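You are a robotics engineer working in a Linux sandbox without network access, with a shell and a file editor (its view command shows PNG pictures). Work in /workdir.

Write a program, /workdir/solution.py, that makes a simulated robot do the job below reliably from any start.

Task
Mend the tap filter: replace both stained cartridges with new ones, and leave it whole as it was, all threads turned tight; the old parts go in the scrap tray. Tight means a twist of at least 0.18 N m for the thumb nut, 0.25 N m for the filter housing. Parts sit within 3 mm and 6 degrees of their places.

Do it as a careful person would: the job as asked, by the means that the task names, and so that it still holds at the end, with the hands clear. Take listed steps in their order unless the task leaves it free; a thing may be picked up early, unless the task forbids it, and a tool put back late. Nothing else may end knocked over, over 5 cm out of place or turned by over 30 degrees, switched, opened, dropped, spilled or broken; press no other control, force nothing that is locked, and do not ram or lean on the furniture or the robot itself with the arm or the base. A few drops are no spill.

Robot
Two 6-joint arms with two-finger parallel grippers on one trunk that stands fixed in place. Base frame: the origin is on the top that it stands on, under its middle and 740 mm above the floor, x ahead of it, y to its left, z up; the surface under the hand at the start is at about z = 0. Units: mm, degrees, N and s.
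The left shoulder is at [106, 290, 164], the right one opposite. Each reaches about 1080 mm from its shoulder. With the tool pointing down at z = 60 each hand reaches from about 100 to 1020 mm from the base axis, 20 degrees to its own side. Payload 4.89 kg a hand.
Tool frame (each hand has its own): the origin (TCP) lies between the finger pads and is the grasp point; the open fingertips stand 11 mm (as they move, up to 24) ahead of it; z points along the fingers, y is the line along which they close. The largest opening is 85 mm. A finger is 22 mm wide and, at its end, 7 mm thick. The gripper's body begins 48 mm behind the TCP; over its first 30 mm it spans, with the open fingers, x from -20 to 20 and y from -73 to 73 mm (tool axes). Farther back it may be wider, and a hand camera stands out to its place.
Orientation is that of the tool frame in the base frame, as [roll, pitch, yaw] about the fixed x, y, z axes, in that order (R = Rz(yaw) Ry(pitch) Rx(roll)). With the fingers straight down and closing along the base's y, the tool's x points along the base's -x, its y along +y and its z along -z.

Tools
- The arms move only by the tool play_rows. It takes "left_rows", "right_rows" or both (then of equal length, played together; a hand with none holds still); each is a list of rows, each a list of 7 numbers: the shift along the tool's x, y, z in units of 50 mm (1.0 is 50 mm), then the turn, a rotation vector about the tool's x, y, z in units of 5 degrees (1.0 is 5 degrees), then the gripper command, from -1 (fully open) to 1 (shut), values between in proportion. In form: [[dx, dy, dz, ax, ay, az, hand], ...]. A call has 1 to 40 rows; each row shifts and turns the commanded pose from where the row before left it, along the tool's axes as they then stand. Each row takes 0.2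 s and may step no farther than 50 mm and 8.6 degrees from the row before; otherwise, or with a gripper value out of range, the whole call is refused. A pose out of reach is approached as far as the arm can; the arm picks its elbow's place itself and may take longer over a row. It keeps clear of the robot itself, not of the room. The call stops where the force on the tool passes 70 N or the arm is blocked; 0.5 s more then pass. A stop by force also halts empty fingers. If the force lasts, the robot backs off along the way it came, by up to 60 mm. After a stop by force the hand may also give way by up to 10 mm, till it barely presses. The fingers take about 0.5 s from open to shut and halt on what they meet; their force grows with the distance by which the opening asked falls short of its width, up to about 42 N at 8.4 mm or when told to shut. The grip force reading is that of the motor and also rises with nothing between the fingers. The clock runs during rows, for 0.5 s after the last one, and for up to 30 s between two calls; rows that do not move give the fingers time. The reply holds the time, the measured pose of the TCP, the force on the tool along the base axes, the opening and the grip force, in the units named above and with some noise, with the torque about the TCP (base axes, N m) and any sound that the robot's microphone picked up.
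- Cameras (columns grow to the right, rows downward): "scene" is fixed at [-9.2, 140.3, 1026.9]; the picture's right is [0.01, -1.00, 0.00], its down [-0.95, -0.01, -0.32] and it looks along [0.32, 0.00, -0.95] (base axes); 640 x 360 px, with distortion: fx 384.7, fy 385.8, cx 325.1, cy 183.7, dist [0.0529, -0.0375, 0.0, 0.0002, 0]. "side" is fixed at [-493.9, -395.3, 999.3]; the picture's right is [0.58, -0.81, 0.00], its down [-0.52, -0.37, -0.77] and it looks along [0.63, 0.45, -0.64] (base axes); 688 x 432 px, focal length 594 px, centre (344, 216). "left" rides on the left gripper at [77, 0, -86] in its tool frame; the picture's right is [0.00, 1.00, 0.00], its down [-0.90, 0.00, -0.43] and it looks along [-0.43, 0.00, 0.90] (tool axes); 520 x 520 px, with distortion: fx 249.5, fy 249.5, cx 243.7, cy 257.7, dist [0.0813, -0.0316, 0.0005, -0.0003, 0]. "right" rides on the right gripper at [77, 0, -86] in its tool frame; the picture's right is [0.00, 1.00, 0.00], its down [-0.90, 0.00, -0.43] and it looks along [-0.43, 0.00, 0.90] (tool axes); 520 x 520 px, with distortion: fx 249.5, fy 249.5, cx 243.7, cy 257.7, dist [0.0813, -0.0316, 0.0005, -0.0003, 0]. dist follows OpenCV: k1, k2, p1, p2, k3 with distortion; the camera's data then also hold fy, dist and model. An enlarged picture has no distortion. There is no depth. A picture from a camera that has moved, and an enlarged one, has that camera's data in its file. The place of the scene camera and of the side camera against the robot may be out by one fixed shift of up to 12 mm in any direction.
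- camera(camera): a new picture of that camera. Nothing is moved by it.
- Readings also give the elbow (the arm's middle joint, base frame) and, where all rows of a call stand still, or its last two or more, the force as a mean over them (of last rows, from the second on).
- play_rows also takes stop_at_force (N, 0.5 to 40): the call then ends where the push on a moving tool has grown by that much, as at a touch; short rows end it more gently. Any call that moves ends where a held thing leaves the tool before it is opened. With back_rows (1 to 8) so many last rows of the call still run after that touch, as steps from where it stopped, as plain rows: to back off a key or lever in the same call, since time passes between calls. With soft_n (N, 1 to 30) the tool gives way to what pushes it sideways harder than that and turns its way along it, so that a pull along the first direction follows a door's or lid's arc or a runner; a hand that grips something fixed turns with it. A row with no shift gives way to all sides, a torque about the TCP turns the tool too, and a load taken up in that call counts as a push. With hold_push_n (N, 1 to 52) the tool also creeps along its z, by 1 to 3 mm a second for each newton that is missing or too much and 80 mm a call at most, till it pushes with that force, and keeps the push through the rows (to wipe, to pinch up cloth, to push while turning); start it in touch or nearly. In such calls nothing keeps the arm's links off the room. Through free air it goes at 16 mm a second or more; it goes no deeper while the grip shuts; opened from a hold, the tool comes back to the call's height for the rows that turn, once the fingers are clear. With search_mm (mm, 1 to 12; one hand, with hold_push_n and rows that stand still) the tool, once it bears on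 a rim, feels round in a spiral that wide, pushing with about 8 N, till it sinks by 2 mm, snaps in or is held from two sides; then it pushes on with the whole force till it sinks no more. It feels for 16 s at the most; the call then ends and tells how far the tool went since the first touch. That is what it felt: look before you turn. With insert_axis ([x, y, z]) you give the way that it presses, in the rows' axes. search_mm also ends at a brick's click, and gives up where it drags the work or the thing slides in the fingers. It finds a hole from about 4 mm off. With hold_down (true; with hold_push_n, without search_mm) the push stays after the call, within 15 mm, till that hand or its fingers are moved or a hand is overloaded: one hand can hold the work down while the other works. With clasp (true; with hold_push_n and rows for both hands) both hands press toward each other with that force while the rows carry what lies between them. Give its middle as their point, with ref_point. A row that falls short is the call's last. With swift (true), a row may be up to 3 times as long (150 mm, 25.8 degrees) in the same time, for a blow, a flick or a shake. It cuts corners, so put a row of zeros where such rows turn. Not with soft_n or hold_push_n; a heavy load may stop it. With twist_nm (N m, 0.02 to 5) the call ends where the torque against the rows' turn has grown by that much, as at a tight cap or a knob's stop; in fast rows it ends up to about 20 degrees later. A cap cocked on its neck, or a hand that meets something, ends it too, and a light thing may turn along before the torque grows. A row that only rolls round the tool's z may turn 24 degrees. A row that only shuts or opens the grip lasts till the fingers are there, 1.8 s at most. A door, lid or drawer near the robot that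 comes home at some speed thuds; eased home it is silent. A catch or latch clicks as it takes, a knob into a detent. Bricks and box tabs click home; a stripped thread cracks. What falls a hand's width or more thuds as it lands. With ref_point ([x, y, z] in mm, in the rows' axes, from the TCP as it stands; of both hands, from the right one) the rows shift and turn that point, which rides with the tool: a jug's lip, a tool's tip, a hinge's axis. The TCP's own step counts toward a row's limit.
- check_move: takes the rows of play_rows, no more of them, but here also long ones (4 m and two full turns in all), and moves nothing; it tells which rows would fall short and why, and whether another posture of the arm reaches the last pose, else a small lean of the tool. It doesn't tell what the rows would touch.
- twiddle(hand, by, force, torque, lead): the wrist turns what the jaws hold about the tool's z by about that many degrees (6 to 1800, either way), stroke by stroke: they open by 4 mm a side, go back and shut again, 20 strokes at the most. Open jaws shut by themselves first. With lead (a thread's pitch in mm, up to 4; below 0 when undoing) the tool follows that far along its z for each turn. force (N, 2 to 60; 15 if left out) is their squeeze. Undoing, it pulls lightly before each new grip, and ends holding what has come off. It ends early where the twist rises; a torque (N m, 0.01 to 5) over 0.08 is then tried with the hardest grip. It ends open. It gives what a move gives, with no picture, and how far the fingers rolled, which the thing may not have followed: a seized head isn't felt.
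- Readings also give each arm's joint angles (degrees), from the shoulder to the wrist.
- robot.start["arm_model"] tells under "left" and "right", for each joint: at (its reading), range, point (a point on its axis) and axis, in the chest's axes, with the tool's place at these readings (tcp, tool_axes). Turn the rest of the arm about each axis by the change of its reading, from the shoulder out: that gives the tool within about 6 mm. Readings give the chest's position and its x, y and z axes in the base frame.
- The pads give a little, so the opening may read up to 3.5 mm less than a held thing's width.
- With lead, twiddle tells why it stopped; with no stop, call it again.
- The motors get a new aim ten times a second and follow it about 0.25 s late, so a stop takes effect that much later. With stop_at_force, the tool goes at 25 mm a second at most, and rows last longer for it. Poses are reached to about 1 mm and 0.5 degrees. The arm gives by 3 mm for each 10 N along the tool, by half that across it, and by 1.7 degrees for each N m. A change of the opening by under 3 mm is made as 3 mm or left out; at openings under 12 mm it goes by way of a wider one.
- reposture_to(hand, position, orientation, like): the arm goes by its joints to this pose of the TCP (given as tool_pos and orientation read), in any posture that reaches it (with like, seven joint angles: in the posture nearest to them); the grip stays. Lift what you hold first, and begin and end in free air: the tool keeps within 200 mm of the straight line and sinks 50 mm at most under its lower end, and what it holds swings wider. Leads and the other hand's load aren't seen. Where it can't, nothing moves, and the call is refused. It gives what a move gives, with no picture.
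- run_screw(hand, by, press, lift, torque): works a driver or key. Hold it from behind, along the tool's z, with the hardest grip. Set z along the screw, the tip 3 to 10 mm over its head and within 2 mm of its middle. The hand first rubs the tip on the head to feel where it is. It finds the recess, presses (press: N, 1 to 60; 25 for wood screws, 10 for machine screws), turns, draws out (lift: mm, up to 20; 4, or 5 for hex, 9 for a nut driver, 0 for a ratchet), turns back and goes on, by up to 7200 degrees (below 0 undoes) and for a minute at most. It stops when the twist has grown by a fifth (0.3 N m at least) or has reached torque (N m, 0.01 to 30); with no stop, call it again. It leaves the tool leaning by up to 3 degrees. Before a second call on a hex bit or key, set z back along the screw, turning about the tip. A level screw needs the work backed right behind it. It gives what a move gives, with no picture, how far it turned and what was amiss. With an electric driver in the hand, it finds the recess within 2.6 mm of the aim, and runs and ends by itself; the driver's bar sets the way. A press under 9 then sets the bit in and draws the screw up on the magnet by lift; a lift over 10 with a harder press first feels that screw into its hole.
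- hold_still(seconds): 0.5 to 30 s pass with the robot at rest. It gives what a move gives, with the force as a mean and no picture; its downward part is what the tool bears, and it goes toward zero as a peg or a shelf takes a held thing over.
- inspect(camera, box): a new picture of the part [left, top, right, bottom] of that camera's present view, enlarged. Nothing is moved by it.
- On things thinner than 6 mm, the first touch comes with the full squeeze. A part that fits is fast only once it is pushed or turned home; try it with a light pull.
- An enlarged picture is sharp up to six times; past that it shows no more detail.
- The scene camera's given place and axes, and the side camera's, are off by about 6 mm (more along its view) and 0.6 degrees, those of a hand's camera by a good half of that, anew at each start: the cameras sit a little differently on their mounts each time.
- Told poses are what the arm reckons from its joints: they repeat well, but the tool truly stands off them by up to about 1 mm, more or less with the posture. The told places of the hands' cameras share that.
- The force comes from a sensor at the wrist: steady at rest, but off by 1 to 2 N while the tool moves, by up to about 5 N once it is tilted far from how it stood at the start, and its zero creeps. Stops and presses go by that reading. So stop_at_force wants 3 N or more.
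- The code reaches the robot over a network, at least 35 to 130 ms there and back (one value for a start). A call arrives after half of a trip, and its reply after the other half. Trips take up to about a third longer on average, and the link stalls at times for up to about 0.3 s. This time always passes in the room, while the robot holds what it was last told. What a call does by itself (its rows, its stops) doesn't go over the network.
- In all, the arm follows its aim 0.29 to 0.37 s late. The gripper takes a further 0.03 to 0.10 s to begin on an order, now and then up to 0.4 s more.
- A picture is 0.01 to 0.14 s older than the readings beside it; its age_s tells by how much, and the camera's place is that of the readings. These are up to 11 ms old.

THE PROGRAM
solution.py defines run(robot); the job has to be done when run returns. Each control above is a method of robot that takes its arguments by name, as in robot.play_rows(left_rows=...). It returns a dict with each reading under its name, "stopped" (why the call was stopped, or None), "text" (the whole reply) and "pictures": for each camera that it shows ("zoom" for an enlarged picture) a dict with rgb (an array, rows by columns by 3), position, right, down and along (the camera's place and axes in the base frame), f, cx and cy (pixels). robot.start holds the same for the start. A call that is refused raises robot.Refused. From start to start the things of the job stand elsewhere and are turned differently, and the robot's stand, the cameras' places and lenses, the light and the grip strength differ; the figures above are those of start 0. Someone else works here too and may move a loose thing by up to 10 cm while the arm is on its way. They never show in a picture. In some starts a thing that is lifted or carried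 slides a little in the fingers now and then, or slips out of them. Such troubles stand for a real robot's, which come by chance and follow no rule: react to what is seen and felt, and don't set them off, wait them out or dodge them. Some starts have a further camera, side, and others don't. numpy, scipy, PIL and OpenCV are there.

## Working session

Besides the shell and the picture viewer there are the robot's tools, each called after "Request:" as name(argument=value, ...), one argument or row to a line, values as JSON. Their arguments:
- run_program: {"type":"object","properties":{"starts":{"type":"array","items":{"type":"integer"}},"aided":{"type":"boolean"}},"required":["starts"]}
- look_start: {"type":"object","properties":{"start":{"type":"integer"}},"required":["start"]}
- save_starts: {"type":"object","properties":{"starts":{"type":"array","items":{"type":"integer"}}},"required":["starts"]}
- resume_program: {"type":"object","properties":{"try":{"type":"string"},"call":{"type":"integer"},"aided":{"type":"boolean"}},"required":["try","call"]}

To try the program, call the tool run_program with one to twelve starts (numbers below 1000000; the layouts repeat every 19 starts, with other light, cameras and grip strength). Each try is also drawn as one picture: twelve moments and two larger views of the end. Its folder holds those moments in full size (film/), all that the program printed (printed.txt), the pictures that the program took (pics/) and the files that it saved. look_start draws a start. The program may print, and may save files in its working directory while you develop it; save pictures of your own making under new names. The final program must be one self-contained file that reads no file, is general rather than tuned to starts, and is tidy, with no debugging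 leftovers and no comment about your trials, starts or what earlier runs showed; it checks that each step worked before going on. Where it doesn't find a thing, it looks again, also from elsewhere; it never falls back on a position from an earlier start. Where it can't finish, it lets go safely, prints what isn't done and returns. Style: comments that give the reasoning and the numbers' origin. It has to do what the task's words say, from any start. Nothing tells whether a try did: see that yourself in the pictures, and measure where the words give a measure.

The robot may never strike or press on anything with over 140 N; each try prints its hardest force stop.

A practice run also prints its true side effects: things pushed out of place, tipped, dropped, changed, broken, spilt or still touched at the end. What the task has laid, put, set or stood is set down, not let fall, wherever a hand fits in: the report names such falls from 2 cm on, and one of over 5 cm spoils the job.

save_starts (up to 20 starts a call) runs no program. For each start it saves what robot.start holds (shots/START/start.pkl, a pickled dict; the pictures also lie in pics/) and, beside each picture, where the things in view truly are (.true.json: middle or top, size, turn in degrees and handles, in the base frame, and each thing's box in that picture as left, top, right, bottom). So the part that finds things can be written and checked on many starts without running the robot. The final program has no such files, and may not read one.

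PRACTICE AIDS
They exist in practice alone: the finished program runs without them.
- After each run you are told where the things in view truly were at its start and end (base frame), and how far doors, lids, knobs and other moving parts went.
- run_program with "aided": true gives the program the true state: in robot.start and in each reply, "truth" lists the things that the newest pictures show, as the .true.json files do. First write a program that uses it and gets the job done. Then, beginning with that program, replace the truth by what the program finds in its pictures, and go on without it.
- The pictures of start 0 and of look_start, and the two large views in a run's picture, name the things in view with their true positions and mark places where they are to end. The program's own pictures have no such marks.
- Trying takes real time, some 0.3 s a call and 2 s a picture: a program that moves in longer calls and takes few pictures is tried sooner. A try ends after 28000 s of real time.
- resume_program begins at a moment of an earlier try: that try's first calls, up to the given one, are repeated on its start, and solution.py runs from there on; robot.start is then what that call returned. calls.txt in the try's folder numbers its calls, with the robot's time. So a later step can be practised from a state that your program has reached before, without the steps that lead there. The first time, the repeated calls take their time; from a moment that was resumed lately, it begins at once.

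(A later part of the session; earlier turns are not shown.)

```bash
    def z(self):
        return self.axis[2]

    def other(self, hand):
        return self.helper if hand is self.worker else self.worker

    def on_rod(self, foot):
        return apart(foot, self.axis) < 10.0

    def floor(self, xy):
        """The foot of a part that stands at xy."""
        if self.tray is not None and inside(xy, self.tray, TRAY_HALF):
            return at(xy, self.z + TRAY_FLOOR)
        return at(xy, self.z + PLATE_TOP * inside(xy, self.plate, PLATE_HALF))

    # Obstacles and ways round them.

    def things(self, without=None, rod=True):
        """Points on all that stands on the table, but for one part and, if asked, the rod."""
        clouds = [drum(self.axis, BASE_RADIUS, THREADS["housing"].foot)]
        if rod:
            clouds += [drum(self.axis, 28.0, SEAT_Z), drum(self.axis, 22.0, STUD_TOP_Z + 3.0)]
        clouds += [drum(part.foot, part.shape.radius, part.shape.height) for part in self.parts
                   if part is not without and not part.lost and (rod or not self.on_rod(part.foot))]
        if self.plate is not None:
            ends = placed([(x * (FITTING_REACH - 12.0), 0, 0) for x in (-1, 1)], self.plate, self.z)
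            clouds += [drum(end, 15.0, FITTING_TOP) for end in ends]
        if self.tray is not None:
            rim = placed(TRAY_CORNERS[:4], self.tray, self.z)
            wall = np.linspace(rim, np.roll(rim, 1, 0), 30).reshape(-1, 3)
            clouds += [wall - UP * down for down in np.arange(0.0, TRAY_HEIGHT, 6.0)]
        if self.leaflet is not None:  # drawn 10 mm larger: that is how well it is known
            outward = np.sign(LEAFLET_CORNERS - [148.0, 0.0, 0.0])
            edges = placed(LEAFLET_CORNERS + 10.0 * outward, self.leaflet, self.z)
            lines = np.linspace(edges[0::2], edges[1::2], 45)
            clouds.append(np.linspace(lines[:, :2], lines[:, 1:], 32).reshape(-1, 3))
        return np.vstack(clouds)

    def obstacles(self, hand, without=None, rod=True):
        robot = np.vstack([MAST, self.other(hand).body()])
        return Obstacles(hand, self.things(without, rod), robot, self.z)

    def travel(self, hand, goal, then=None):
        """Go up, across and down to goal by the shortest clear way, if there is one
        and the arm can go on from there to then. True if it went."""
        start, obstacles = hand.aim, self.obstacles(hand, hand.load)
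        aside = heading(bearing(goal.p - start.p) + 90.0)
        ways = sorted(((up, bend) for up in (0, 40, 90, 140, 220, 320)
                       for bend in (0, -80, 80, -160, 160)), key=lambda w: w[0] + 0.6 * abs(w[1]))
        refusals = 0
        for wanted in (2.0, 1.0):
            for up, bend in ways:
                z = max(start.p[2], goal.p[2]) + up
                a, b = start.at_height(z), goal.at_height(z)
                middle = a.toward(b, 0.5)
                across = [a, middle._replace(p=middle.p + bend * aside), b] if bend else [a, b]
                poses = [pose for u, v in zip(across, across[1:]) for pose in steps(u, v, 15, 15)]
                ends = obstacles.room([a, b], bool(hand.load))
                if obstacles.room(poses, bool(hand.load)) < np.clip(0.9 * ends, 1.0, wanted):
                    continue
                if hand.can_follow([*across, goal, then or goal]):
                    hand.move(*across, goal)
                    return True
                refusals += 1
                if refusals == 4:
                    return False
        return False

    def stations(self, hand, part, foot, holds, rise):
        """The (hold, pose) with which the hand can come down by rise on a part at foot.

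        First come those with an earlier hold, with more room and with less to turn.
        """
        obstacles = self.obstacles(hand, part, rod=not self.on_rod(foot))
        options = []
        for rank, hold in enumerate(holds):
            for yaw in hand.aim.yaw + np.arange(0.0, 360.0, 10.0):
                low = hand.pose(*hold.pose(foot, yaw))
                room = obstacles.room([low] + steps(low, low.raised(rise), 25.0, 90.0))
                if room >= 1.0 and abs(hand.roll(low)) < ROLL_LIMIT - 5.0:
                    cost = 2.0 * rank - min(room, 3.0) + abs(low.yaw - hand.aim.yaw) / 200.0
                    options.append((cost, hold, low))
        return [option[1:] for option in sorted(options, key=lambda option: option[0])]

    def go_over(self, hand, part, foot, holds, rise):
        """Bring the hand rise above a part at foot. Gives the hold chosen, or None."""
        options = self.stations(hand, part, foot, holds, rise)
        while options:
            hold, low = options[0]
            if self.travel(hand, low.raised(rise), then=low):
                return hold
            options = [(h, pose) for h, pose in options
                       if h is not hold or abs(pose.yaw - low.yaw) > 15.0]
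        return None

    def roll_range(self, hand):
        """The yaws between which the upright hand can roll where it stands on the filter."""
        obstacles, aim = self.obstacles(hand, rod=False), hand.aim
        ends = []
        for limit in (-ROLL_LIMIT, ROLL_LIMIT):
            clear = [aim]
            for pose in steps(aim, aim._replace(yaw=aim.yaw - hand.roll(aim) + limit), 1.0, 15.0):
                if obstacles.room([pose, pose.raised(-10.0)]) < 1.0:
                    break
                clear.append(pose)
            while len(clear) > 1 and not hand.can_follow([clear[-1]]):
                clear.pop()
            ends.append(clear[-1].yaw)
        if ends[1] - ends[0] < 60.0:
            raise Trouble("there is no room to turn the hand")
        return ends

    def park(self, hand):
        """Take a hand out of the way. Walls are not on the map, so it stays above where
        it started, or draws back from there toward its own shoulder as far as needed."""
        work = [self.axis, (200.0, -170.0), (200.0, 170.0)]  # the filter; between the arms
        home = hand.home.at_height(HIGH_Z)
        drawn_in = hand.pose(at(hand.base, HIGH_Z) + [290.0, -20.0 * hand.side, 0.0], home.yaw)
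        for pose in (home.toward(drawn_in, share) for share in np.linspace(0.0, 1.0, 6)):
            elbow, *wrist, _ = hand.joints(pose)
            links = [*wrist, (elbow + wrist[0]) / 2]
            # 240 mm: the other wrist reaches 160 mm off its tool's axis, this one is 62 thick
            if min(apart(link, point) for link in links for point in work) > 240.0:
                break
        if np.linalg.norm(hand.aim.p - pose.p) > 5.0 and not self.travel(hand, pose):
            raise Trouble(f"the {hand.name} hand cannot get out of the way")

    def free_spots(self, part):
        """Places to set a part down: near the filter, with room for a hand all round."""
        spots, points = self.table, self.things(part)
        tall = points[points[:, 2] > self.z + 60.0]
        # The open fingers need 45 mm beside a low thing, the knuckles 85 beside a tall one.
        slack = [cKDTree(cloud[:, :2]).query(spots[:, :2])[0] - part.shape.radius - room
                 for cloud, room in ((points, 85.0 if part.shape.height > 60.0 else 45.0),
                                     (tall, 85.0), (MAST, 130.0))]
        # A shoulder sweeps 210 mm round its base.
        slack += [np.linalg.norm((spots - hand.base)[:, :2], axis=1) - 290.0
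                  for hand in (self.worker, self.helper)]
        cost = np.linalg.norm(spots - self.axis, axis=1) - 6.0 * np.minimum(slack, 0.0).sum(0)
        for _ in range(6):
            best = spots[cost.argmin()]
            yield best
            cost[np.linalg.norm(spots - best, axis=1) < 40.0] = np.inf

    # Looking.

    def look(self, camera):
        table = np.array([circle(self.axis, radius, 60) for radius in range(95, 260, 15)])
        return camera.wide(table, np.vstack([MAST, self.worker.body(), self.helper.body()]))

    def views(self, near):
        """(camera, view) from one place after another: first with no move, then with the
        working hand above near, above the room between the arms, and out of the way."""
        hand = self.worker
        for camera in [hand.camera] + self.fixed:
            yield camera, self.look(camera)
        self.park(self.helper)
        lookouts = [at(near, 260.0), at(near, HIGH_Z)]
        lookouts += [np.array([260.0, y, HIGH_Z]) for y in (0.0, 180.0, -180.0)]
        for point in lookouts:
            for roll in sorted((-120.0, 0.0, 120.0), key=lambda r: abs(r - hand.roll(hand.aim))):
                pose = Pose(point, hand.neutral_yaw(point) + roll, 0.0)
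                if self.obstacles(hand).room([pose]) > 2.0 and self.travel(hand, pose):
                    yield hand.camera, self.look(hand.camera)
        self.park(hand)
        for camera in self.fixed + [hand.camera, self.helper.camera]:
            yield camera, self.look(camera)

    def find(self, part):
        """Look for a part until a camera has measured it, on the rod or anywhere else."""
        for camera, view in self.views(part.foot):
            if part.seat is not None:
                seen = camera.measure(part.kind, part.rest, reach=6)
                if seen is not None and apart(seen, self.axis) < (3.0 if camera.hand else 6.0):
                    part.foot, part.lost = part.rest, False
                    return
            known = self.things(part)
            view.hide(np.column_stack([known, np.full(len(known), 3.0)]))
            for top in blobs(view, part.kind, self.z + part.shape.height, part.shape.radius)[:3]:
                seen = camera.measure(part.kind, self.floor(top))
                if seen is not None:
                    part.foot, part.lost = seen, False
                    return
        raise Trouble(f"the {part} is nowhere to be seen")

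    def find_tray(self):
        for _, view in self.views(self.axis if self.tray is None else self.tray):
            place = see_tray(view, self.z)
            if place is not None:
                self.tray = place
                return
        raise Trouble("the scrap tray is nowhere to be seen")

    def refresh(self):
        """Find anew whatever the scene camera shows to be gone from its place."""
        view = self.look(self.fixed[0])
        tray = see_tray(view, self.z)
        if tray is not None and apart(tray, self.tray) > 20.0:
            self.find_tray()
        for part in self.parts:
            top = part.foot + UP * part.shape.height
            if not self.on_rod(top) and view.sample(circle(top, 35.0)[None], view.shown).all():
                patches = blobs(view, part.kind, top[2], part.shape.radius)
                if all(apart(patch, top) > 20.0 for patch in patches):
                    self.find(part)


EOF
cat > src/e_job.py <<'EOF'
# ---------------------------------------------------------------------------
# The job
# ---------------------------------------------------------------------------

TOUCH = 4.0    # the force reading is off by up to 2 N while the tool moves
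LEEWAY = 14.0  # the fingers open this much wider than a part to pass it
TILT = 30.0    # with this lean the palm passes beside the stud
ATTEMPTS = 6


class Mender(Bench):
    """The steps of the job. Each raises Trouble unless it is seen or felt to have worked."""

    def __init__(self, robot):
        super().__init__(robot)
        self.to_do = ["open the filter", "take the stained cartridges out",
                      "stack the cartridges", "tighten the nut", "tighten the housing",
                      "see the old cartridges lie in the tray"]

    # Getting to know the bench.

    def survey(self):
        """Find the filter, the leaflet, the tray and the free table; choose the hand."""
        for hand in (self.worker, self.helper):
            self.park(hand)
        camera, overview, housing = self.find_filter()
        self.leaflet = see_leaflet([overview], self.axis)
        self.park(self.helper)
        self.park(self.worker)
        if self.ease(self.helper, housing) > self.ease(self.worker, housing):
            self.worker, self.helper = self.helper, self.worker

        rough = self.axis
        views = self.measure_filter(housing)
        if not camera.hand:  # the cap's true place shows how far that camera is out
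            camera.mount[:3] += (self.axis - rough) @ overview.axes
            overview.remount(camera.mount)
        views.append(overview)
        self.leaflet = see_leaflet(views, self.axis)

        # The brass fittings, of the nut's colour, show which way the plate lies.
        rays = np.array([circle(self.axis + UP * 25.0, r, 180) for r in (48.0, 53.0, 58.0)])
        brass = sum(coloured("nut", view.sample(rays)).sum(0) for view in views)
        double_angle = np.angle(brass @ np.exp(2j * np.radians(np.arange(0, 360, 2))), deg=True)
        self.plate = np.array([*self.axis[:2], double_angle / 2])
        self.find_tray()

        # The table is what has its very grey, and all that lies between things on it.
        grid = plan_grid(self.z)[::4, ::4]
        plan = cv2.blur(overview.sample(grid), (3, 3))
        grey = (np.ptp(plan, axis=-1) < 0.1 * plan.max(-1)) & (plan.max(-1) > 0.6)
        standing = np.vstack([self.things(), self.worker.base, self.helper.base])
        between = Delaunay(standing[:, :2]).find_simplex(grid[..., :2]) >= 0
        top = np.uint8(between | (grey & (overview.sample(grid, overview.shown) > 0.99)))
        self.table = grid[cv2.erode(top, np.ones((9, 9), np.uint8)) > 0]
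        return housing

    def find_filter(self):
        """The camera and view that show the housing's blue cap, and the housing."""
        shape, height = SHAPES["housing"], THREADS["housing"].foot
        scene = self.fixed[0]
        for camera, view in chain([(scene, self.look(scene))], self.views(None)):
            for top in blobs(view, "housing", self.z + height + shape.height, shape.radius)[:3]:
                foot = camera.measure("housing", top - UP * shape.height)
                if foot is not None:
                    self.axis = foot - UP * height
                    self.parts.append(Part("housing", foot, foot))
                    return camera, view, self.parts[-1]
        raise Trouble("the filter is nowhere to be seen")

    def ease(self, hand, housing):
        """How well a hand can work at the filter: with how many yaws it fits there, and
        how near that is to the middle of its reach."""
        fits = self.stations(hand, housing, housing.foot, self.holds(housing), 100.0)
        return len(fits) - abs(apart(hand.base, self.axis) - 560.0) / 40.0

    def measure_filter(self, housing):
        """Get the table's height by touch, and the rod's axis and the hand camera's mount
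        from views of the cap all round. Gives the wide views taken on the way."""
        hand, height = self.worker, housing.thread.foot
        if not self.go_over(hand, housing, housing.foot, self.holds(housing), 70.0):
            raise Trouble("the hand cannot get to the filter")
        foot = hand.camera.measure("housing", housing.foot, reach=36)
        if foot is None:
            raise Trouble("the hand's camera does not show the housing")

        hand.opening = 0.0
        on_cap = hand.aim._replace(p=foot + UP * (housing.shape.height + tip_reach(0.0)))
        hand.move(on_cap.at_height(hand.aim.p[2]), on_cap.raised(15.0))
        if not hand.feel(on_cap.raised(-25.0), TOUCH, 8.0):
            raise Trouble("the fingers did not meet the housing's cap")
        foot[2] += hand.position[2] - on_cap.p[2]

        hand.move(hand.aim.raised(22.0))
        hand.opening = 85.0
        low, high = self.roll_range(hand)
        zooms, views = [], []
        for rise, shares in ((0.0, (0.09, 0.36, 0.64, 0.91)), (100.0, (0.86, 0.5, 0.14))):
            hand.move(hand.aim.raised(rise))
            for share in shares:
                hand.spin(low + share * (high - low))
                hand.move(hand.aim)
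                if rise or not zooms:
                    views.append(self.look(hand.camera))
                zooms.append(hand.camera.zoom("housing", foot, 16.0))
        housing.foot = housing.seat = hand.camera.calibrate(zooms, foot)
        self.axis = housing.foot - UP * height
        for view in views:
            view.remount(hand.camera.mount)
        return views[1:]

    def top_cartridge(self, level):
        """Look at the cartridge that lies on top of the stack, to tell its kind."""
        hand, foot = self.worker, self.axis + UP * (SEAT_Z + level * CARTRIDGE.height)
        hand.opening = CARTRIDGE.width + LEEWAY
        some = Part("new", foot, foot)
        for _ in range(3):
            if self.go_over(hand, some, foot, self.holds(some), self.z + CLEAR_Z - foot[2]):
                view = hand.camera.zoom("new", foot, 10.0)
                kind = max(CARTRIDGES, key=lambda kind: face_share(view, kind, foot))
                if hand.camera.measure(kind, foot, reach=3) is not None:
                    return Part(kind, foot, foot)
                hand.spin(max(self.roll_range(hand), key=lambda yaw: abs(yaw - hand.aim.yaw)) / 2
                          + hand.aim.yaw / 2)
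        raise Trouble(f"cartridge {level + 1} of the stack cannot be made out")

    # Taking and putting down.

    def holds(self, part, anywhere=False):
        """The holds that suit a part's seat, or any place on the table; the best first."""
        shape = part.shape
        upright, tilted = (Hold.on(shape, tilt, shape.tips) for tilt in (0.0, TILT))
        if anywhere:
            return [upright, tilted, Hold.on(shape, 50.0, shape.tips)]
        if part.thread:
            return [upright]
        # An upright palm has to stay 1.5 mm over the stud. That leaves little of the
        # lowest cartridge between the fingers, so it is better taken with a lean.
        tips = self.z + STUD_TOP_Z + 1.5 - PALM - tip_reach(shape.width) - part.seat[2]
        return [upright, tilted] if tips < shape.tips else [tilted, Hold.on(shape, 0.0, tips)]

    def take(self, hand, part, holds):
        """Grip a part and, if it is on the filter, get it off. False if out of reach."""
        self.park(self.other(hand))
        shape, mounted = part.shape, self.on_rod(part.foot)
        hand.opening = shape.width + LEEWAY
        beside = shape.height - shape.tips  # how far the fingers come down beside it
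        rise = beside + 35.0
        if mounted:
            rise = max(rise, self.z + CLEAR_Z - part.foot[2] - shape.tips)
        for _ in range(3):
            hold = self.go_over(hand, part, part.foot, holds, rise)
            if hold is None:
                return False
            seen = hand.camera.measure(part.kind, part.foot, reach=3 if mounted else 16)
            if seen is None:
                raise Trouble("it is not where it was last seen")
            miss = apart(seen, part.foot)
            if not mounted:
                part.foot = seen
            if miss < 4.0:
                break

        low = hold.pose(part.foot, hand.aim.yaw)
        hand.move(low.raised(rise), low.raised(beside + 8.0))
        if hand.feel(low, TOUCH + 1.0):
            raise Trouble("the fingers met something on their way down")
        if not mounted:  # a last look, from close by: it may have been moved meanwhile
            seen = hand.camera.measure(part.kind, part.foot, reach=3, held=True)
            if seen is None:
                raise Trouble("it is not between the fingers")
            part.foot = seen
            hand.move(hold.pose(seen, hand.aim.yaw))
        self.shut_on(hand, part)
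        if mounted and part.thread:
            self.unscrew(hand, part)
        hand.load, hand.hold = part, hold
        if mounted and hand.feel(hold.pose(self.axis + UP * CLEAR_Z, hand.aim.yaw), 3 * TOUCH):
            raise Trouble("it catches on the rod")
        return True

    def shut_on(self, hand, part):
        hand.grip(0.0)
        if not hand.holds(part):
            raise Trouble(f"the fingers shut to {hand.width:.1f} mm, which is not its width")

    def release(self, hand, part, rise):
        """Let go of a part that is borne, rise, and see that it stands where it was put."""
        hand.load = None
        hand.grip(part.shape.width + LEEWAY)
        hand.move(hand.aim.raised(rise))
        mounted = self.on_rod(part.foot)
        seen = hand.camera.measure(part.kind, part.foot, [UP] if mounted else LEVEL, reach=6)
        if seen is None or abs(seen[2] - part.foot[2]) > 2.0:
            raise Trouble("it does not sit where it was put")
        if not mounted:
            part.foot = seen

    def set_down(self, hand, foot):
        """Lower the load to foot until it is borne. The way is felt from 14 mm up, as far
        as a part can slide in the fingers."""
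        low = hand.hold.pose(foot, hand.aim.yaw)
        hand.move(low.raised(14.0))
        if not hand.feel(low.raised(-6.0), TOUCH, 10.0):
            raise Trouble("nothing bears it where it was to stand")
        hand.load.foot = foot
        self.release(hand, hand.load, 55.0)

    def set_aside(self, hand):
        for spot in self.free_spots(hand.load):
            if self.go_over(hand, hand.load, spot, [hand.hold], 30.0):
                self.set_down(hand, spot)
                return
        raise Trouble("there is no free place for it")

    def in_tray(self, part):
        return inside(part.foot, self.tray, TRAY_HALF - 15.0)

    def lay_in_tray(self, hand):
        """Set the load down in the emptier half of the tray. False if out of reach."""
        part = hand.load
        for _ in range(4):
            others = [other.foot for other in self.parts if other is not part]
            spots = placed([(x, 0.0, TRAY_FLOOR) for x in (-30.0, 30.0, -45.0, 45.0)],
                           self.tray, self.z)
            spots = [spot for spot in spots if all(apart(spot, foot) > 46.0 for foot in others)]
            spot = next((s for s in spots if self.go_over(hand, part, s, [hand.hold], 70.0)), None)
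            if spot is None:
                return False
            before = self.tray
            self.find_tray()
            if apart(self.tray, before) < 5.0 and abs(wrap(2 * (self.tray[2] - before[2]))) < 10.0:
                if apart(hand.hold.foot(hand.aim), spot) < 1.0:
                    self.set_down(hand, spot)
                    return True
        raise Trouble("the tray does not stay where it was seen")

    def lower_on_rod(self, hand, part):
        """Bring the load down over the rod until it rests on the stack or on its thread."""
        over = self.axis + UP * CLEAR_Z
        if not self.go_over(hand, part, part.rest, [hand.hold], over[2] - part.rest[2]):
            raise Trouble("there is no way to the filter")

        # It may have slid in the fingers, along them or across them.
        expected = hand.position + hand.axes @ hand.hold.offset
        ways = [UP] if part.kind == "housing" else [UP, heading(hand.aim.yaw)]
        seen = hand.camera.measure(part.kind, expected, ways, reach=9, held=True)
        if seen is None or (part.thread and apart(seen, expected) > 2.0):
            raise Trouble("it sits askew in the fingers")
        if np.linalg.norm(seen - expected) > 2.0:
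            hand.hold = hand.hold._replace(offset=(seen - hand.position) @ hand.axes)

        low = hand.hold.pose(part.rest, hand.aim.yaw)
        hand.move(hand.hold.pose(self.axis + UP * (STUD_TOP_Z + 8.0), hand.aim.yaw))
        touched = (hand.feel(low.raised(7.0), TOUCH + 2.0)
                   or hand.feel(low.raised(-5.0), TOUCH, 6.0))
        proud = hand.position[2] - low.p[2]
        if not touched or abs(proud) > 3.0:
            raise Trouble(f"it came to rest {proud:.1f} mm off its height on the filter")
        part.foot = part.rest

    # Threads. Both are right-handed: a rising yaw undoes them. The wrist turns them in
    # strokes as long as it has room for, and follows their pitch.

    def regrip(self, hand, part, yaw):
        hand.grip(part.shape.width + 10.0)
        hand.spin(yaw)
        self.shut_on(hand, part)

    def unscrew(self, hand, part):
        """Undo a gripped part until it comes away under a light pull."""
        low, high = self.roll_range(hand)
        spare = 0.0
        while spare < 4.0:
            turns = (high - hand.aim.yaw) / 360.0
            hand.spin(high, part.thread.pitch * turns)
            spare += max(turns - part.turns, 0.0)
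            part.turns = max(part.turns - turns, 0.0)
            if spare > 0.1:
                start = hand.aim
                if not hand.feel(start.raised(5.0), 7.0, 6.0):
                    return
                hand.move(start)
            self.regrip(hand, part, low)
        raise Trouble("it does not come off its thread")

    def screw(self, hand, part):
        """Run a part that rests on its thread down, and tighten it."""
        thread, hold = part.thread, self.holds(part)[0]
        low, high = self.roll_range(hand)
        hand.load = None
        # Fast strokes end 0.4 turns short of the seat, which is a hard stop.
        while part.turns < thread.turns - 0.41:
            if part.turns or hand.aim.yaw < low + 1.0:
                self.regrip(hand, part, high)
            turns = min((hand.aim.yaw - low) / 360.0, thread.turns - 0.4 - part.turns)
            if hand.spin(hand.aim.yaw - 360.0 * turns, -thread.pitch * turns, twist_nm=0.6):
                raise Trouble("it binds on its thread")
            part.turns += turns

        # A light squeeze finds the seat gently.
        middle = (low + high) / 2
        hand.grip(part.shape.width + 10.0)
        hand.spin(middle)
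        hand.move(hold.pose(part.rest, middle))
        hand.reply = self.robot.twiddle(hand=hand.name, by=720, force=30, lead=thread.pitch,
                                        torque=0.2)
        hand.resync()
        if "twist" not in (hand.reply["stopped"] or ""):
            raise Trouble("it turns on without getting tight")
        part.turns, part.foot = thread.turns, part.seat

        # The twist is then measured against that of the open hand. The arm gives by 1.7
        # degrees for each N m, so a step of 0.3 degrees adds 0.18 N m at most.
        hand.move(hold.pose(part.seat, hand.aim.yaw))
        free = hand.twist()
        self.shut_on(hand, part)
        for _ in range(30):
            hand.spin(hand.aim.yaw - 0.3)
            twist = hand.twist() - free
            if twist >= thread.twist:
                print(f"The {part} is tightened to {twist:.2f} N m.")
                return
        raise Trouble("it does not get tight")

    # Whole steps, which can be begun anew from wherever the part is found.

    def remove(self, part):
        """Take a part that is to be used again off the filter."""
        if self.on_rod(part.foot):
            if not self.take(self.worker, part, self.holds(part)):
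                raise Trouble("the hand cannot get at it")
            self.set_aside(self.worker)

    def discard(self, part):
        for hand in (self.worker, self.helper):
            if self.take(hand, part, self.holds(part, anywhere=not self.on_rod(part.foot))):
                if self.lay_in_tray(hand):
                    return
                self.set_aside(hand)
        raise Trouble("neither hand can bring it to the tray")

    def fit(self, part):
        """Put a part in its place on the filter."""
        hand = self.worker
        hand.opening = part.shape.width + LEEWAY
        holds = [hold for hold in self.holds(part)
                 if self.stations(hand, part, part.seat, [hold], 100.0)]
        if not self.take(hand, part, holds[:1] if part.seat[2] < self.z + 60.0 else holds):
            for passer in (self.worker, self.helper):
                if self.take(passer, part, self.holds(part, anywhere=True)):
                    self.set_aside(passer)
                    break
            if not self.take(hand, part, holds):
                raise Trouble("neither hand can get at it")
        self.lower_on_rod(hand, part)
        if part.thread:
            self.screw(hand, part)
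        tips = part.seat[2] + part.shape.tips
        self.release(hand, part, max(self.z + CLEAR_Z - tips, 55.0))

    def let_go(self):
        """Leave both hands empty and in free air; what they still hold is set down."""
        for hand in (self.worker, self.helper):
            part = hand.load
            if part:
                part.foot = hand.hold.foot(hand.aim)
            if not (part and hand.holds(part)):
                hand.load = None
                hand.grip(min(max(hand.opening, hand.width + 10.0), 85.0))
            clear = self.z + CLEAR_Z + 25.0 + (part.shape.tips if hand.load else 20.0)
            if hand.aim.p[2] < clear:
                hand.feel(hand.aim.at_height(clear), 5 * TOUCH)
            if hand.load:
                self.set_aside(hand)

    def persist(self, step, part):
        """Do a step; after trouble, clear the hands, find the part and begin it again."""
        for attempt in range(ATTEMPTS):
            try:
                if attempt:
                    self.let_go()
                    part.lost = True
                    self.find(part)
                else:
                    self.refresh()
                step(part)
                return
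            except Trouble as trouble:
                print(f"Trouble with the {part}: {trouble}")
        raise Trouble(f"gave up on the {part}")

    def mend(self):
        housing = self.survey()
        spares = []
        for _ in range(2):  # nothing is opened before the new cartridges are in sight
            spares.append(Part("new", self.axis))
            self.find(spares[-1])
            self.parts.append(spares[-1])

        self.persist(self.remove, housing)
        seat = self.axis + UP * THREADS["nut"].foot
        nut = Part("nut", seat, seat)
        self.parts.append(nut)
        self.persist(self.remove, nut)
        self.to_do.pop(0)

        stack, scrap = [], []
        for level in reversed(range(LEVELS)):
            part = self.top_cartridge(level)
            self.parts.append(part)
            if part.kind == "stained":
                self.persist(self.discard, part)
                scrap.append(part)
                part = spares.pop()
                part.seat = scrap[-1].seat
            else:
                self.persist(self.remove, part)
            stack.insert(0, part)
            if not spares:
                break
        self.to_do.pop(0)

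        for parts in (stack, [nut], [housing]):
            for part in parts:
                self.persist(self.fit, part)
            self.to_do.pop(0)

        self.park(self.worker)
        self.refresh()
        for part in scrap:
            if not self.in_tray(part):
                self.persist(self.discard, part)
        self.to_do.pop(0)


def run(robot):
    mender = Mender(robot)
    try:
        mender.mend()
        print("The filter is mended, and the old cartridges lie in the tray.")
    except (Trouble, robot.Refused) as trouble:
        print(f"Stopped: {trouble}. Not done: {'; '.join(mender.to_do)}.")
    try:
        mender.let_go()
    except (Trouble, robot.Refused) as trouble:
        print(f"The hands could not be cleared: {trouble}.")
EOF
python - <<'EOF'
s=open('/workdir/src/a_head.py').read()
s=s.replace("from collections import namedtuple\n","from collections import namedtuple\nfrom itertools import chain\n")
open('/workdir/src/a_head.py','w').write(s)
s=open('/workdir/src/d_bench.py').read()
s=s.replace("lookouts = [at(near, 260.0), at(near, HIGH_Z)]","lookouts = [] if near is None else [at(near, 260.0), at(near, HIGH_Z)]")
open('/workdir/src/d_bench.py','w').write(s)
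EOF
cat > dev/trace.py <<'EOF'


# ---- development tracing (not part of the final program) ----
import builtins, functools, pickle, time, traceback
_f = open('out.txt', 'w'); _S = dict(t=0.0, d=0, truth=[]); _FITS = []
np.set_printoptions(precision=1, suppress=True, linewidth=200)
def log(*a): builtins.print(f"{_S['t']:7.1f}", ' ' * _S['d'], *a, file=_f, flush=True)
def print(*a): builtins.print(*a); log('PRINT', *a)
def _s(x):
    if isinstance(x, Pose): return f"({x.p} y{x.yaw:.0f} t{x.tilt:.0f})"
    if isinstance(x, Hold): return f"hold{x.tilt:.0f}"
    if isinstance(x, (Hand, Camera)): return x.name
    if isinstance(x, (list, tuple)): return '[' + ','.join(_s(y) for y in x[:3]) + ']'
    if isinstance(x, float): return f"{x:.2f}"
    if isinstance(x, (Bench, View)): return ''
    return str(x).replace('\n', '')[:60]
def _trace(cls, name, enter=False):
    fn = getattr(cls, name)
    @functools.wraps(fn)
    def w(*a, **k):
        head = name + ' ' + ' '.join(_s(x) for x in a[:4])
        if enter: log(head)
        _S['d'] += 1
        try: r = fn(*a, **k)
        finally: _S['d'] -= 1
        if not enter: log(head, '->', _s(r), _S.pop('q', ''), a[0].position if name == 'feel' else '')
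        return r
    setattr(cls, name, w)
for n in ('remove discard fit take set_aside lay_in_tray lower_on_rod unscrew screw let_go find stand_up').split():
    if hasattr(Mender, n): _trace(Mender, n, True)
for n in 'travel roll_range ease'.split(): _trace(Mender, n)
for n in 'measure calibrate'.split(): _trace(Camera, n)
for n in 'feel twist'.split(): _trace(Hand, n)
_fit = fit_rims
def fit_rims(view, kind, foot, ways, reach, held=False):
    r = _fit(view, kind, foot, ways, reach, held)
    _S['q'] = f"d={r[0]-foot} q={r[1]:.2f} face={face_share(view, kind, r[0]):.2f} ways={len(ways)} held={held} call={_S.get('n')}"
    return r
_st = see_tray
def see_tray(*a):
    r = _st(*a); log('tray', r); return r
_sl = see_leaflet
def see_leaflet(*a):
    r = _sl(*a); log('leaflet', r); return r
class _Robot:
    def __init__(s, r): s.r = r; s.start = r.start; s.Refused = r.Refused
    def __getattr__(s, n):
        def call(**k):
            rep = getattr(s.r, n)(**k); _S['t'] = rep.get('time', _S['t']); _S['n'] = _S.get('n', 0) + 1
            if rep.get('truth'): _S['truth'] = rep['truth']
            st = rep.get('stopped')
            if st and 'as was asked' not in st: log('STOP', n, st)
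            for l in rep['text'].split('\n'):
                if l.startswith('heard'): log('HEARD', l)
            if n == 'check_move' and 'every row' not in rep['text']: log('CHECK', rep['text'][:150].replace('\n', ' '))
            return rep
        return call
_run = run
def run(robot):
    try: _run(_Robot(robot))
    except Exception: log(traceback.format_exc()); raise
    log('END cpu', time.process_time())
EOF
cat > build.sh <<'EOF'
#!/bin/bash
# usage: build.sh [extra dev files...]
cd /workdir
cat src/a_head.py src/b_view.py src/b2_fit.py src/c_motion.py src/d_bench.py src/e_job.py > dev/sol.py
cat dev/sol.py "$@" > solution.py
python -m py_compile solution.py && wc -l dev/sol.py && awk 'length>100{print FILENAME": "FNR}' src/*.py
EOF
chmod +x build.sh && ./build.sh dev/trace.py
```

```text
1446 dev/sol.py
```

```bash
cd /workdir && wc -l src/*.py && python -m pyflakes dev/sol.py 2>&1 | head
```

```text
  127 src/a_head.py
  153 src/b2_fit.py
  183 src/b_view.py
  256 src/c_motion.py
  280 src/d_bench.py
  447 src/e_job.py
 1446 total
python3.13: No module named pyflakes
```

Request:
run_program(
  starts=[0,3,13,15],
)

```text
start 0: the program ran to its end; ended at 918 s after 639 calls; force stops 0; side effects: none; picture: runs/012_start0/film.png
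truly, at the start (base frame, mm): sediment cartridge middle [113.0, 87.0, 8.0], turned 104.0 degrees; carbon cartridge middle [219.0, 102.0, 75.0], turned -94.0 degrees; sediment cartridge middle [135.0, -195.0, 8.0], turned 90.0 degrees; resin cartridge middle [219.0, 102.0, 109.0], turned -94.0 degrees; filter housing middle [219.0, 102.0, 92.0], turned -94.0 degrees; stained cartridge middle [219.0, 102.0, 58.0], turned -94.0 degrees; stained cartridge middle [219.0, 102.0, 92.0], turned -94.0 degrees; scrap top [314.0, -93.0, 4.0], turned 61.0 degrees; leaflet middle [567.0, 207.0, 132.0], turned -100.0 degrees; scrap tray middle [314.0, -93.0, 14.0], turned 61.0 degrees
truly, at the end (base frame, mm): bowl seal middle [219.0, 102.0, 38.0], turned -94.0 degrees; sediment cartridge middle [219.0, 102.0, 58.0], turned 102.0 degrees; carbon cartridge middle [219.0, 101.0, 75.0], turned -65.0 degrees; sediment cartridge middle [219.0, 102.0, 92.0], turned 91.0 degrees; resin cartridge middle [219.0, 101.0, 109.0], turned -105.0 degrees; thumb nut middle [219.0, 102.0, 125.0], turned -88.0 degrees; filter housing middle [371.0, 100.0, 52.0], turned 79.0 degrees; stained cartridge middle [329.0, -70.0, 12.0], turned -104.0 degrees; stained cartridge middle [298.0, -117.0, 12.0], turned 156.0 degrees; scrap top [314.0, -93.0, 4.0], turned 61.0 degrees; scrap tray middle [314.0, -93.0, 14.0], turned 61.0 degrees; leaflet middle [567.0, 207.0, 132.0], turned -100.0 degrees
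Trouble with the nut: it does not get tight
Trouble with the nut: stopped in row 16 (right hand): the held thing left the tool; the commanded pose is now the measured one
Trouble with the nut: stopped in row 9 (right hand): the held thing left the tool; the commanded pose is now the measured one
Trouble with the nut: stopped in row 10 (right hand): the held thing left the tool; the commanded pose is now the measured one
Trouble with the nut: stopped in row 14 (right hand): the held thing left the tool; the commanded pose is now the measured one
Trouble with the nut: stopped in row 14 (right hand): the held thing left the tool; the commanded pose is now the measured one
Stopped: gave up on the nut. Not done: tighten the nut; tighten the housing; see the old cartridges lie in the tray.

start 3: the program ran to its end; ended at 744 s after 489 calls; force stops 0; side effects: none; picture: runs/012_start3/film.png
truly, at the start (base frame, mm): bowl seal middle [286.0, 161.0, 29.0], turned -120.0 degrees; sediment cartridge middle [127.0, 184.0, 0.0], turned 169.0 degrees; carbon cartridge middle [286.0, 161.0, 67.0], turned -120.0 degrees; sediment cartridge middle [150.0, 43.0, 0.0], turned 91.0 degrees; resin cartridge middle [286.0, 161.0, 101.0], turned -120.0 degrees; filter housing middle [286.0, 161.0, 83.0], turned -120.0 degrees; stained cartridge middle [286.0, 161.0, 50.0], turned -120.0 degrees; stained cartridge middle [286.0, 161.0, 84.0], turned -120.0 degrees; scrap top [233.0, -140.0, -5.0], turned 2.0 degrees; leaflet middle [527.0, 144.0, 124.0], turned -136.0 degrees
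truly, at the end (base frame, mm): bowl seal middle [286.0, 161.0, 29.0], turned -120.0 degrees; sediment cartridge middle [287.0, 161.0, 50.0], turned 139.0 degrees; carbon cartridge middle [287.0, 161.0, 67.0], turned -124.0 degrees; sediment cartridge middle [161.0, 141.0, 0.0], turned 113.0 degrees; resin cartridge middle [340.0, 280.0, 0.0], turned -120.0 degrees; thumb nut middle [240.0, 40.0, -1.0], turned 40.0 degrees; filter housing middle [439.0, 180.0, 43.0], turned 54.0 degrees; stained cartridge middle [264.0, -138.0, 4.0], turned -168.0 degrees; stained cartridge middle [203.0, -142.0, 4.0], turned -170.0 degrees; scrap top [233.0, -140.0, -5.0], turned 2.0 degrees; scrap tray middle [233.0, -140.0, 5.0], turned 2.0 degrees; leaflet middle [603.0, 97.0, 124.0], turned -122.0 degrees
Trouble with the stained cartridge: the tray does not stay where it was seen
Trouble with the stained cartridge: the fingers met something on their way down
Trouble with the stained cartridge: the fingers met something on their way down
Trouble with the stained cartridge: the fingers met something on their way down
Trouble with the new cartridge: it came to rest 13.6 mm off its height on the filter
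Trouble with the new cartridge: it sits askew in the fingers
Trouble with the new cartridge: it sits askew in the fingers
Trouble with the new cartridge: it sits askew in the fingers
Trouble with the new cartridge: it sits askew in the fingers
Trouble with the new cartridge: it sits askew in the fingers
Trouble with the new cartridge: it sits askew in the fingers
Stopped: gave up on the new cartridge. Not done: stack the cartridges; tighten the nut; tighten the housing; see the old cartridges lie in the tray.

start 13: the program ran to its end; ended at 14 s after 10 calls; force stops 0; side effects: none; picture: runs/012_start13/film.png
truly, at the start (base frame, mm): sediment cartridge middle [-11.0, -126.0, -1.0], turned -7.0 degrees; carbon cartridge middle [101.0, -118.0, 66.0], turned 121.0 degrees; sediment cartridge middle [209.0, -62.0, -1.0], turned -21.0 degrees; resin cartridge middle [101.0, -118.0, 100.0], turned 121.0 degrees; filter housing middle [101.0, -118.0, 82.0], turned 121.0 degrees; stained cartridge middle [101.0, -118.0, 49.0], turned 121.0 degrees; stained cartridge middle [101.0, -118.0, 83.0], turned 121.0 degrees; scrap top [215.0, 169.0, -6.0], turned 149.0 degrees; scrap tray middle [215.0, 169.0, 4.0], turned 149.0 degrees
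truly, at the end (base frame, mm): bowl seal middle [101.0, -118.0, 28.0], turned 121.0 degrees; sediment cartridge middle [-11.0, -126.0, -1.0], turned -7.0 degrees; carbon cartridge middle [101.0, -118.0, 66.0], turned 121.0 degrees; sediment cartridge middle [209.0, -62.0, -1.0], turned -21.0 degrees; resin cartridge middle [101.0, -118.0, 100.0], turned 121.0 degrees; filter housing middle [101.0, -118.0, 82.0], turned 121.0 degrees; stained cartridge middle [101.0, -118.0, 49.0], turned 121.0 degrees; stained cartridge middle [101.0, -118.0, 83.0], turned 121.0 degrees; scrap top [215.0, 169.0, -6.0], turned 149.0 degrees
Stopped: stopped in row 13 (right hand): the arm was blocked (upper arm on something outside); the commanded pose is now the measured one. Not done: open the filter; take the stained cartridges out; stack the cartridges; tighten the nut; tighten the housing; see the old cartridges lie in the tray.

start 15: the program ran to its end; ended at 140 s after 146 calls; force stops 0; side effects: none; picture: runs/012_start15/film.png
truly, at the start (base frame, mm): bowl seal middle [295.0, 204.0, 30.0], turned -81.0 degrees; sediment cartridge middle [86.0, 11.0, 0.0], turned 165.0 degrees; carbon cartridge middle [295.0, 204.0, 67.0], turned -81.0 degrees; sediment cartridge middle [384.0, 70.0, 0.0], turned 65.0 degrees; resin cartridge middle [295.0, 204.0, 101.0], turned -81.0 degrees; filter housing middle [295.0, 204.0, 84.0], turned -81.0 degrees; stained cartridge middle [295.0, 204.0, 50.0], turned -81.0 degrees; stained cartridge middle [295.0, 204.0, 84.0], turned -81.0 degrees; scrap top [445.0, -59.0, -4.0], turned -48.0 degrees; leaflet middle [553.0, 331.0, 124.0], turned -94.0 degrees; scrap tray middle [445.0, -59.0, 6.0],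 turned -48.0 degrees
truly, at the end (base frame, mm): bowl seal middle [295.0, 204.0, 30.0], turned -81.0 degrees; sediment cartridge middle [86.0, 11.0, 0.0], turned 165.0 degrees; carbon cartridge middle [295.0, 204.0, 67.0], turned -81.0 degrees; sediment cartridge middle [384.0, 70.0, 0.0], turned 65.0 degrees; resin cartridge middle [295.0, 204.0, 101.0], turned -81.0 degrees; filter housing middle [295.0, 204.0, 84.0], turned -81.0 degrees; stained cartridge middle [295.0, 204.0, 50.0], turned -81.0 degrees; stained cartridge middle [295.0, 204.0, 84.0], turned -81.0 degrees; scrap top [445.0, -59.0, -4.0], turned -48.0 degrees; leaflet middle [553.0, 331.0, 124.0], turned -94.0 degrees
Stopped: the new cartridge is nowhere to be seen. Not done: open the filter; take the stained cartridges out; stack the cartridges; tighten the nut; tighten the housing; see the old cartridges lie in the tray.
```

```bash
cd /workdir/runs && echo == 0; grep -n -A45 'screw  right nut' 012_start0/out.txt | grep -A45 ' screw' | cut -c1-150 | head -70; echo == 13; cat 012_start13/out.txt | cut -c1-200
```

```text
== 0
258:  502.5   screw  right nut
259-  502.5    roll_range  right -> [73.85,403.85]  
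260-  602.0    STOP twiddle the twist at the wrist rose to the torque asked for
261-  607.2    twist right -> -0.01  
262-  613.3    twist right -> 0.20  
263-  617.6    twist right -> 0.16  
264-  621.9    twist right -> 0.24  
265-  626.2    twist right -> 0.27  
266-  630.6    twist right -> 0.14  
267-  635.0    twist right -> 0.17  
268-  639.3    twist right -> 0.24  
269-  643.6    twist right -> 0.26  
270-  647.9    twist right -> 0.15  
271-  652.3    twist right -> 0.07  
272-  656.6    twist right -> 0.14  
273-  661.0    twist right -> 0.17  
274-  665.3    twist right -> 0.20  
275-  670.6    twist right -> 0.15  
276-  675.1    twist right -> 0.13  
277-  679.4    twist right -> 0.11  
278-  683.7    twist right -> 0.12  
279-  688.1    twist right -> 0.12  
280-  692.4    twist right -> 0.08  
281-  696.9    twist right -> 0.08  
282-  702.4    twist right -> 0.04  
283-  706.8    twist right -> 0.04  
284-  711.1    twist right -> 0.05  
285-  715.4    twist right -> 0.11  
286-  719.8    twist right -> 0.11  
287-  724.1    twist right -> -0.01  
288-  728.4    twist right -> 0.03  
289-  732.7    twist right -> 0.09  
290-  737.0    twist right -> -0.01  
291-  741.4    twist right -> 0.06  
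292-  741.4  PRINT Trouble with the nut: it does not get tight
293-  741.4  let_go 
294-  745.7   feel right ([218.9 102.4 197.4] y179 t0) 20.00 -> False  [218.7 102.2 196.9]
295-  746.9  find  nut
296-  746.9   measure right nut [218.9 102.4 117.4] -> [218.6 102.4 117.4] d=[-0.4  0.1  0. ] q=0.90 face=1.00 ways=2 held=False call=533 
297-  746.9  fit  nut
298-  746.9   take  right nut [hold0]
299-  749.4    travel  right ([218.9 102.4 190.8] y179 t0) -> True  
300-  749.4    measure right nut [218.9 102.4 117.4] -> [218.6 102.2 117.4] d=[-0.3 -0.1  0. ] q=0.92 face=1.00 ways=2 held=False call=536 
301-  753.0    feel right ([218.9 102.4 145.6] y179 t0) 5.00 -> False  [219.2 102.4 145.9]
302:  755.0    unscrew  right nut
303-  755.0     roll_range  right -> [73.85,403.85]  
== 13
    2.3  travel  right ([ 466.6 -484.3  400. ] y180 t0) -> True  
    7.2  travel  left ([349.8 400.  400. ] y180 t0) -> True  
    7.2  measure scene housing [ 102.5 -132.5   40. ] -> [ 102.1 -130.6   40. ] d=[-0.4  1.9  0. ] q=0.89 face=1.00 ways=2 held=False call=6 
    7.2  leaflet None
    7.2  ease  left housing -> -0.19  
    7.2  ease  right housing -> 25.31  
   12.1   STOP play_rows stopped in row 13 (right hand): the arm was blocked (upper arm on something outside); the commanded pose is now the measured one
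   12.1  PRINT Stopped: stopped in row 13 (right hand): the arm was blocked (upper arm on something outside); the commanded pose is now the measured one. Not done: open the filter; take the stained ca
   12.1  let_go 
   14.3  END cpu 1.136750304
```

```bash
cd /workdir/runs && head -30 012_start3/out.txt | cut -c1-200; ls 012_start3 012_start3/film
```

```text
    4.3  travel  right ([ 349.9 -399.9  400. ] y180 t0) -> True  
    6.5  travel  left ([600.8 466.8 400. ] y180 t0) -> True  
    6.5  measure scene housing [287.5 167.5  40. ] -> [280.5 163.1  40. ] d=[-7.  -4.4  0. ] q=0.85 face=1.00 ways=2 held=False call=6 
    6.5  leaflet [453.5 210.7 313.1]
    6.5  ease  left housing -> 26.47  
    6.5  ease  right housing -> 30.42  
   12.8  travel  right ([280.5 163.1 209.6] y180 t0) -> True  
   12.8  measure right housing [280.5 163.1  40. ] -> [279.1 157.4  40. ] d=[-1.4 -5.7  0. ] q=0.53 face=1.00 ways=2 held=False call=9 
   20.5  feel right ([279.1 157.4 143.2] y180 t0) 4.00 8.00 -> True  [278.8 157.2 159.4]
   22.4  roll_range  right -> [71.68,401.68]  
   47.6  calibrate right [,,] [279.1 157.4  31.2] -> [286.1 161.2  31.2] d=[-0.3  0.5  1.2] q=0.96 face=1.00 ways=3 held=False call=41 
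   47.6  leaflet None
   47.6  tray None
   47.6  tray None
   47.6  tray [ 222.7 -135.7    1.8]
   47.6  find  new cartridge
   47.6   measure right new [127.5 185.   -8.8] -> [127.7 184.8  -8.8] d=[ 0.2 -0.2  0. ] q=0.98 face=1.00 ways=2 held=False call=46 
   47.6  find  new cartridge
   47.6   measure right new [150.   45.   -8.8] -> [149.7  43.2  -8.8] d=[-0.3 -1.8  0. ] q=0.99 face=1.00 ways=2 held=False call=48 
   47.6  tray None
   47.6  remove  housing
   47.6   take  right housing [hold0]
   53.4    travel  right ([286.1 161.2 190.4] y118 t0) -> True  
   53.4    measure right housing [286.1 161.2  31.2] -> [286.1 161.3  31.2] d=[-0.   0.2  0. ] q=1.00 face=1.00 ways=2 held=False call=52 
   57.6    feel right ([286.1 161.2 130.9] y118 t0) 5.00 -> False  [285.8 161.3 131.8]
   59.1    unscrew  right housing
   59.1     roll_range  right -> [71.32,401.32]  
   97.8     feel right ([286.1 161.2 142.9] y401 t0) 7.00 6.00 -> False  [285.7 160.7 141.8]
  102.8    feel right ([286.1 161.2 243.9] y401 t0) 12.00 -> False  [285.6 160.9 243.2]
  102.8   set_aside  right
012_start3:
calls.txt
film
film.png
out.txt
pics
printed.txt
solution.py

012_start3/film:
00_0s.png
01_44s.png
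02_68s.png
03_115s.png
04_163s.png
05_246s.png
06_323s.png
07_398s.png
08_460s.png
09_563s.png
10_627s.png
11_744s.png
```

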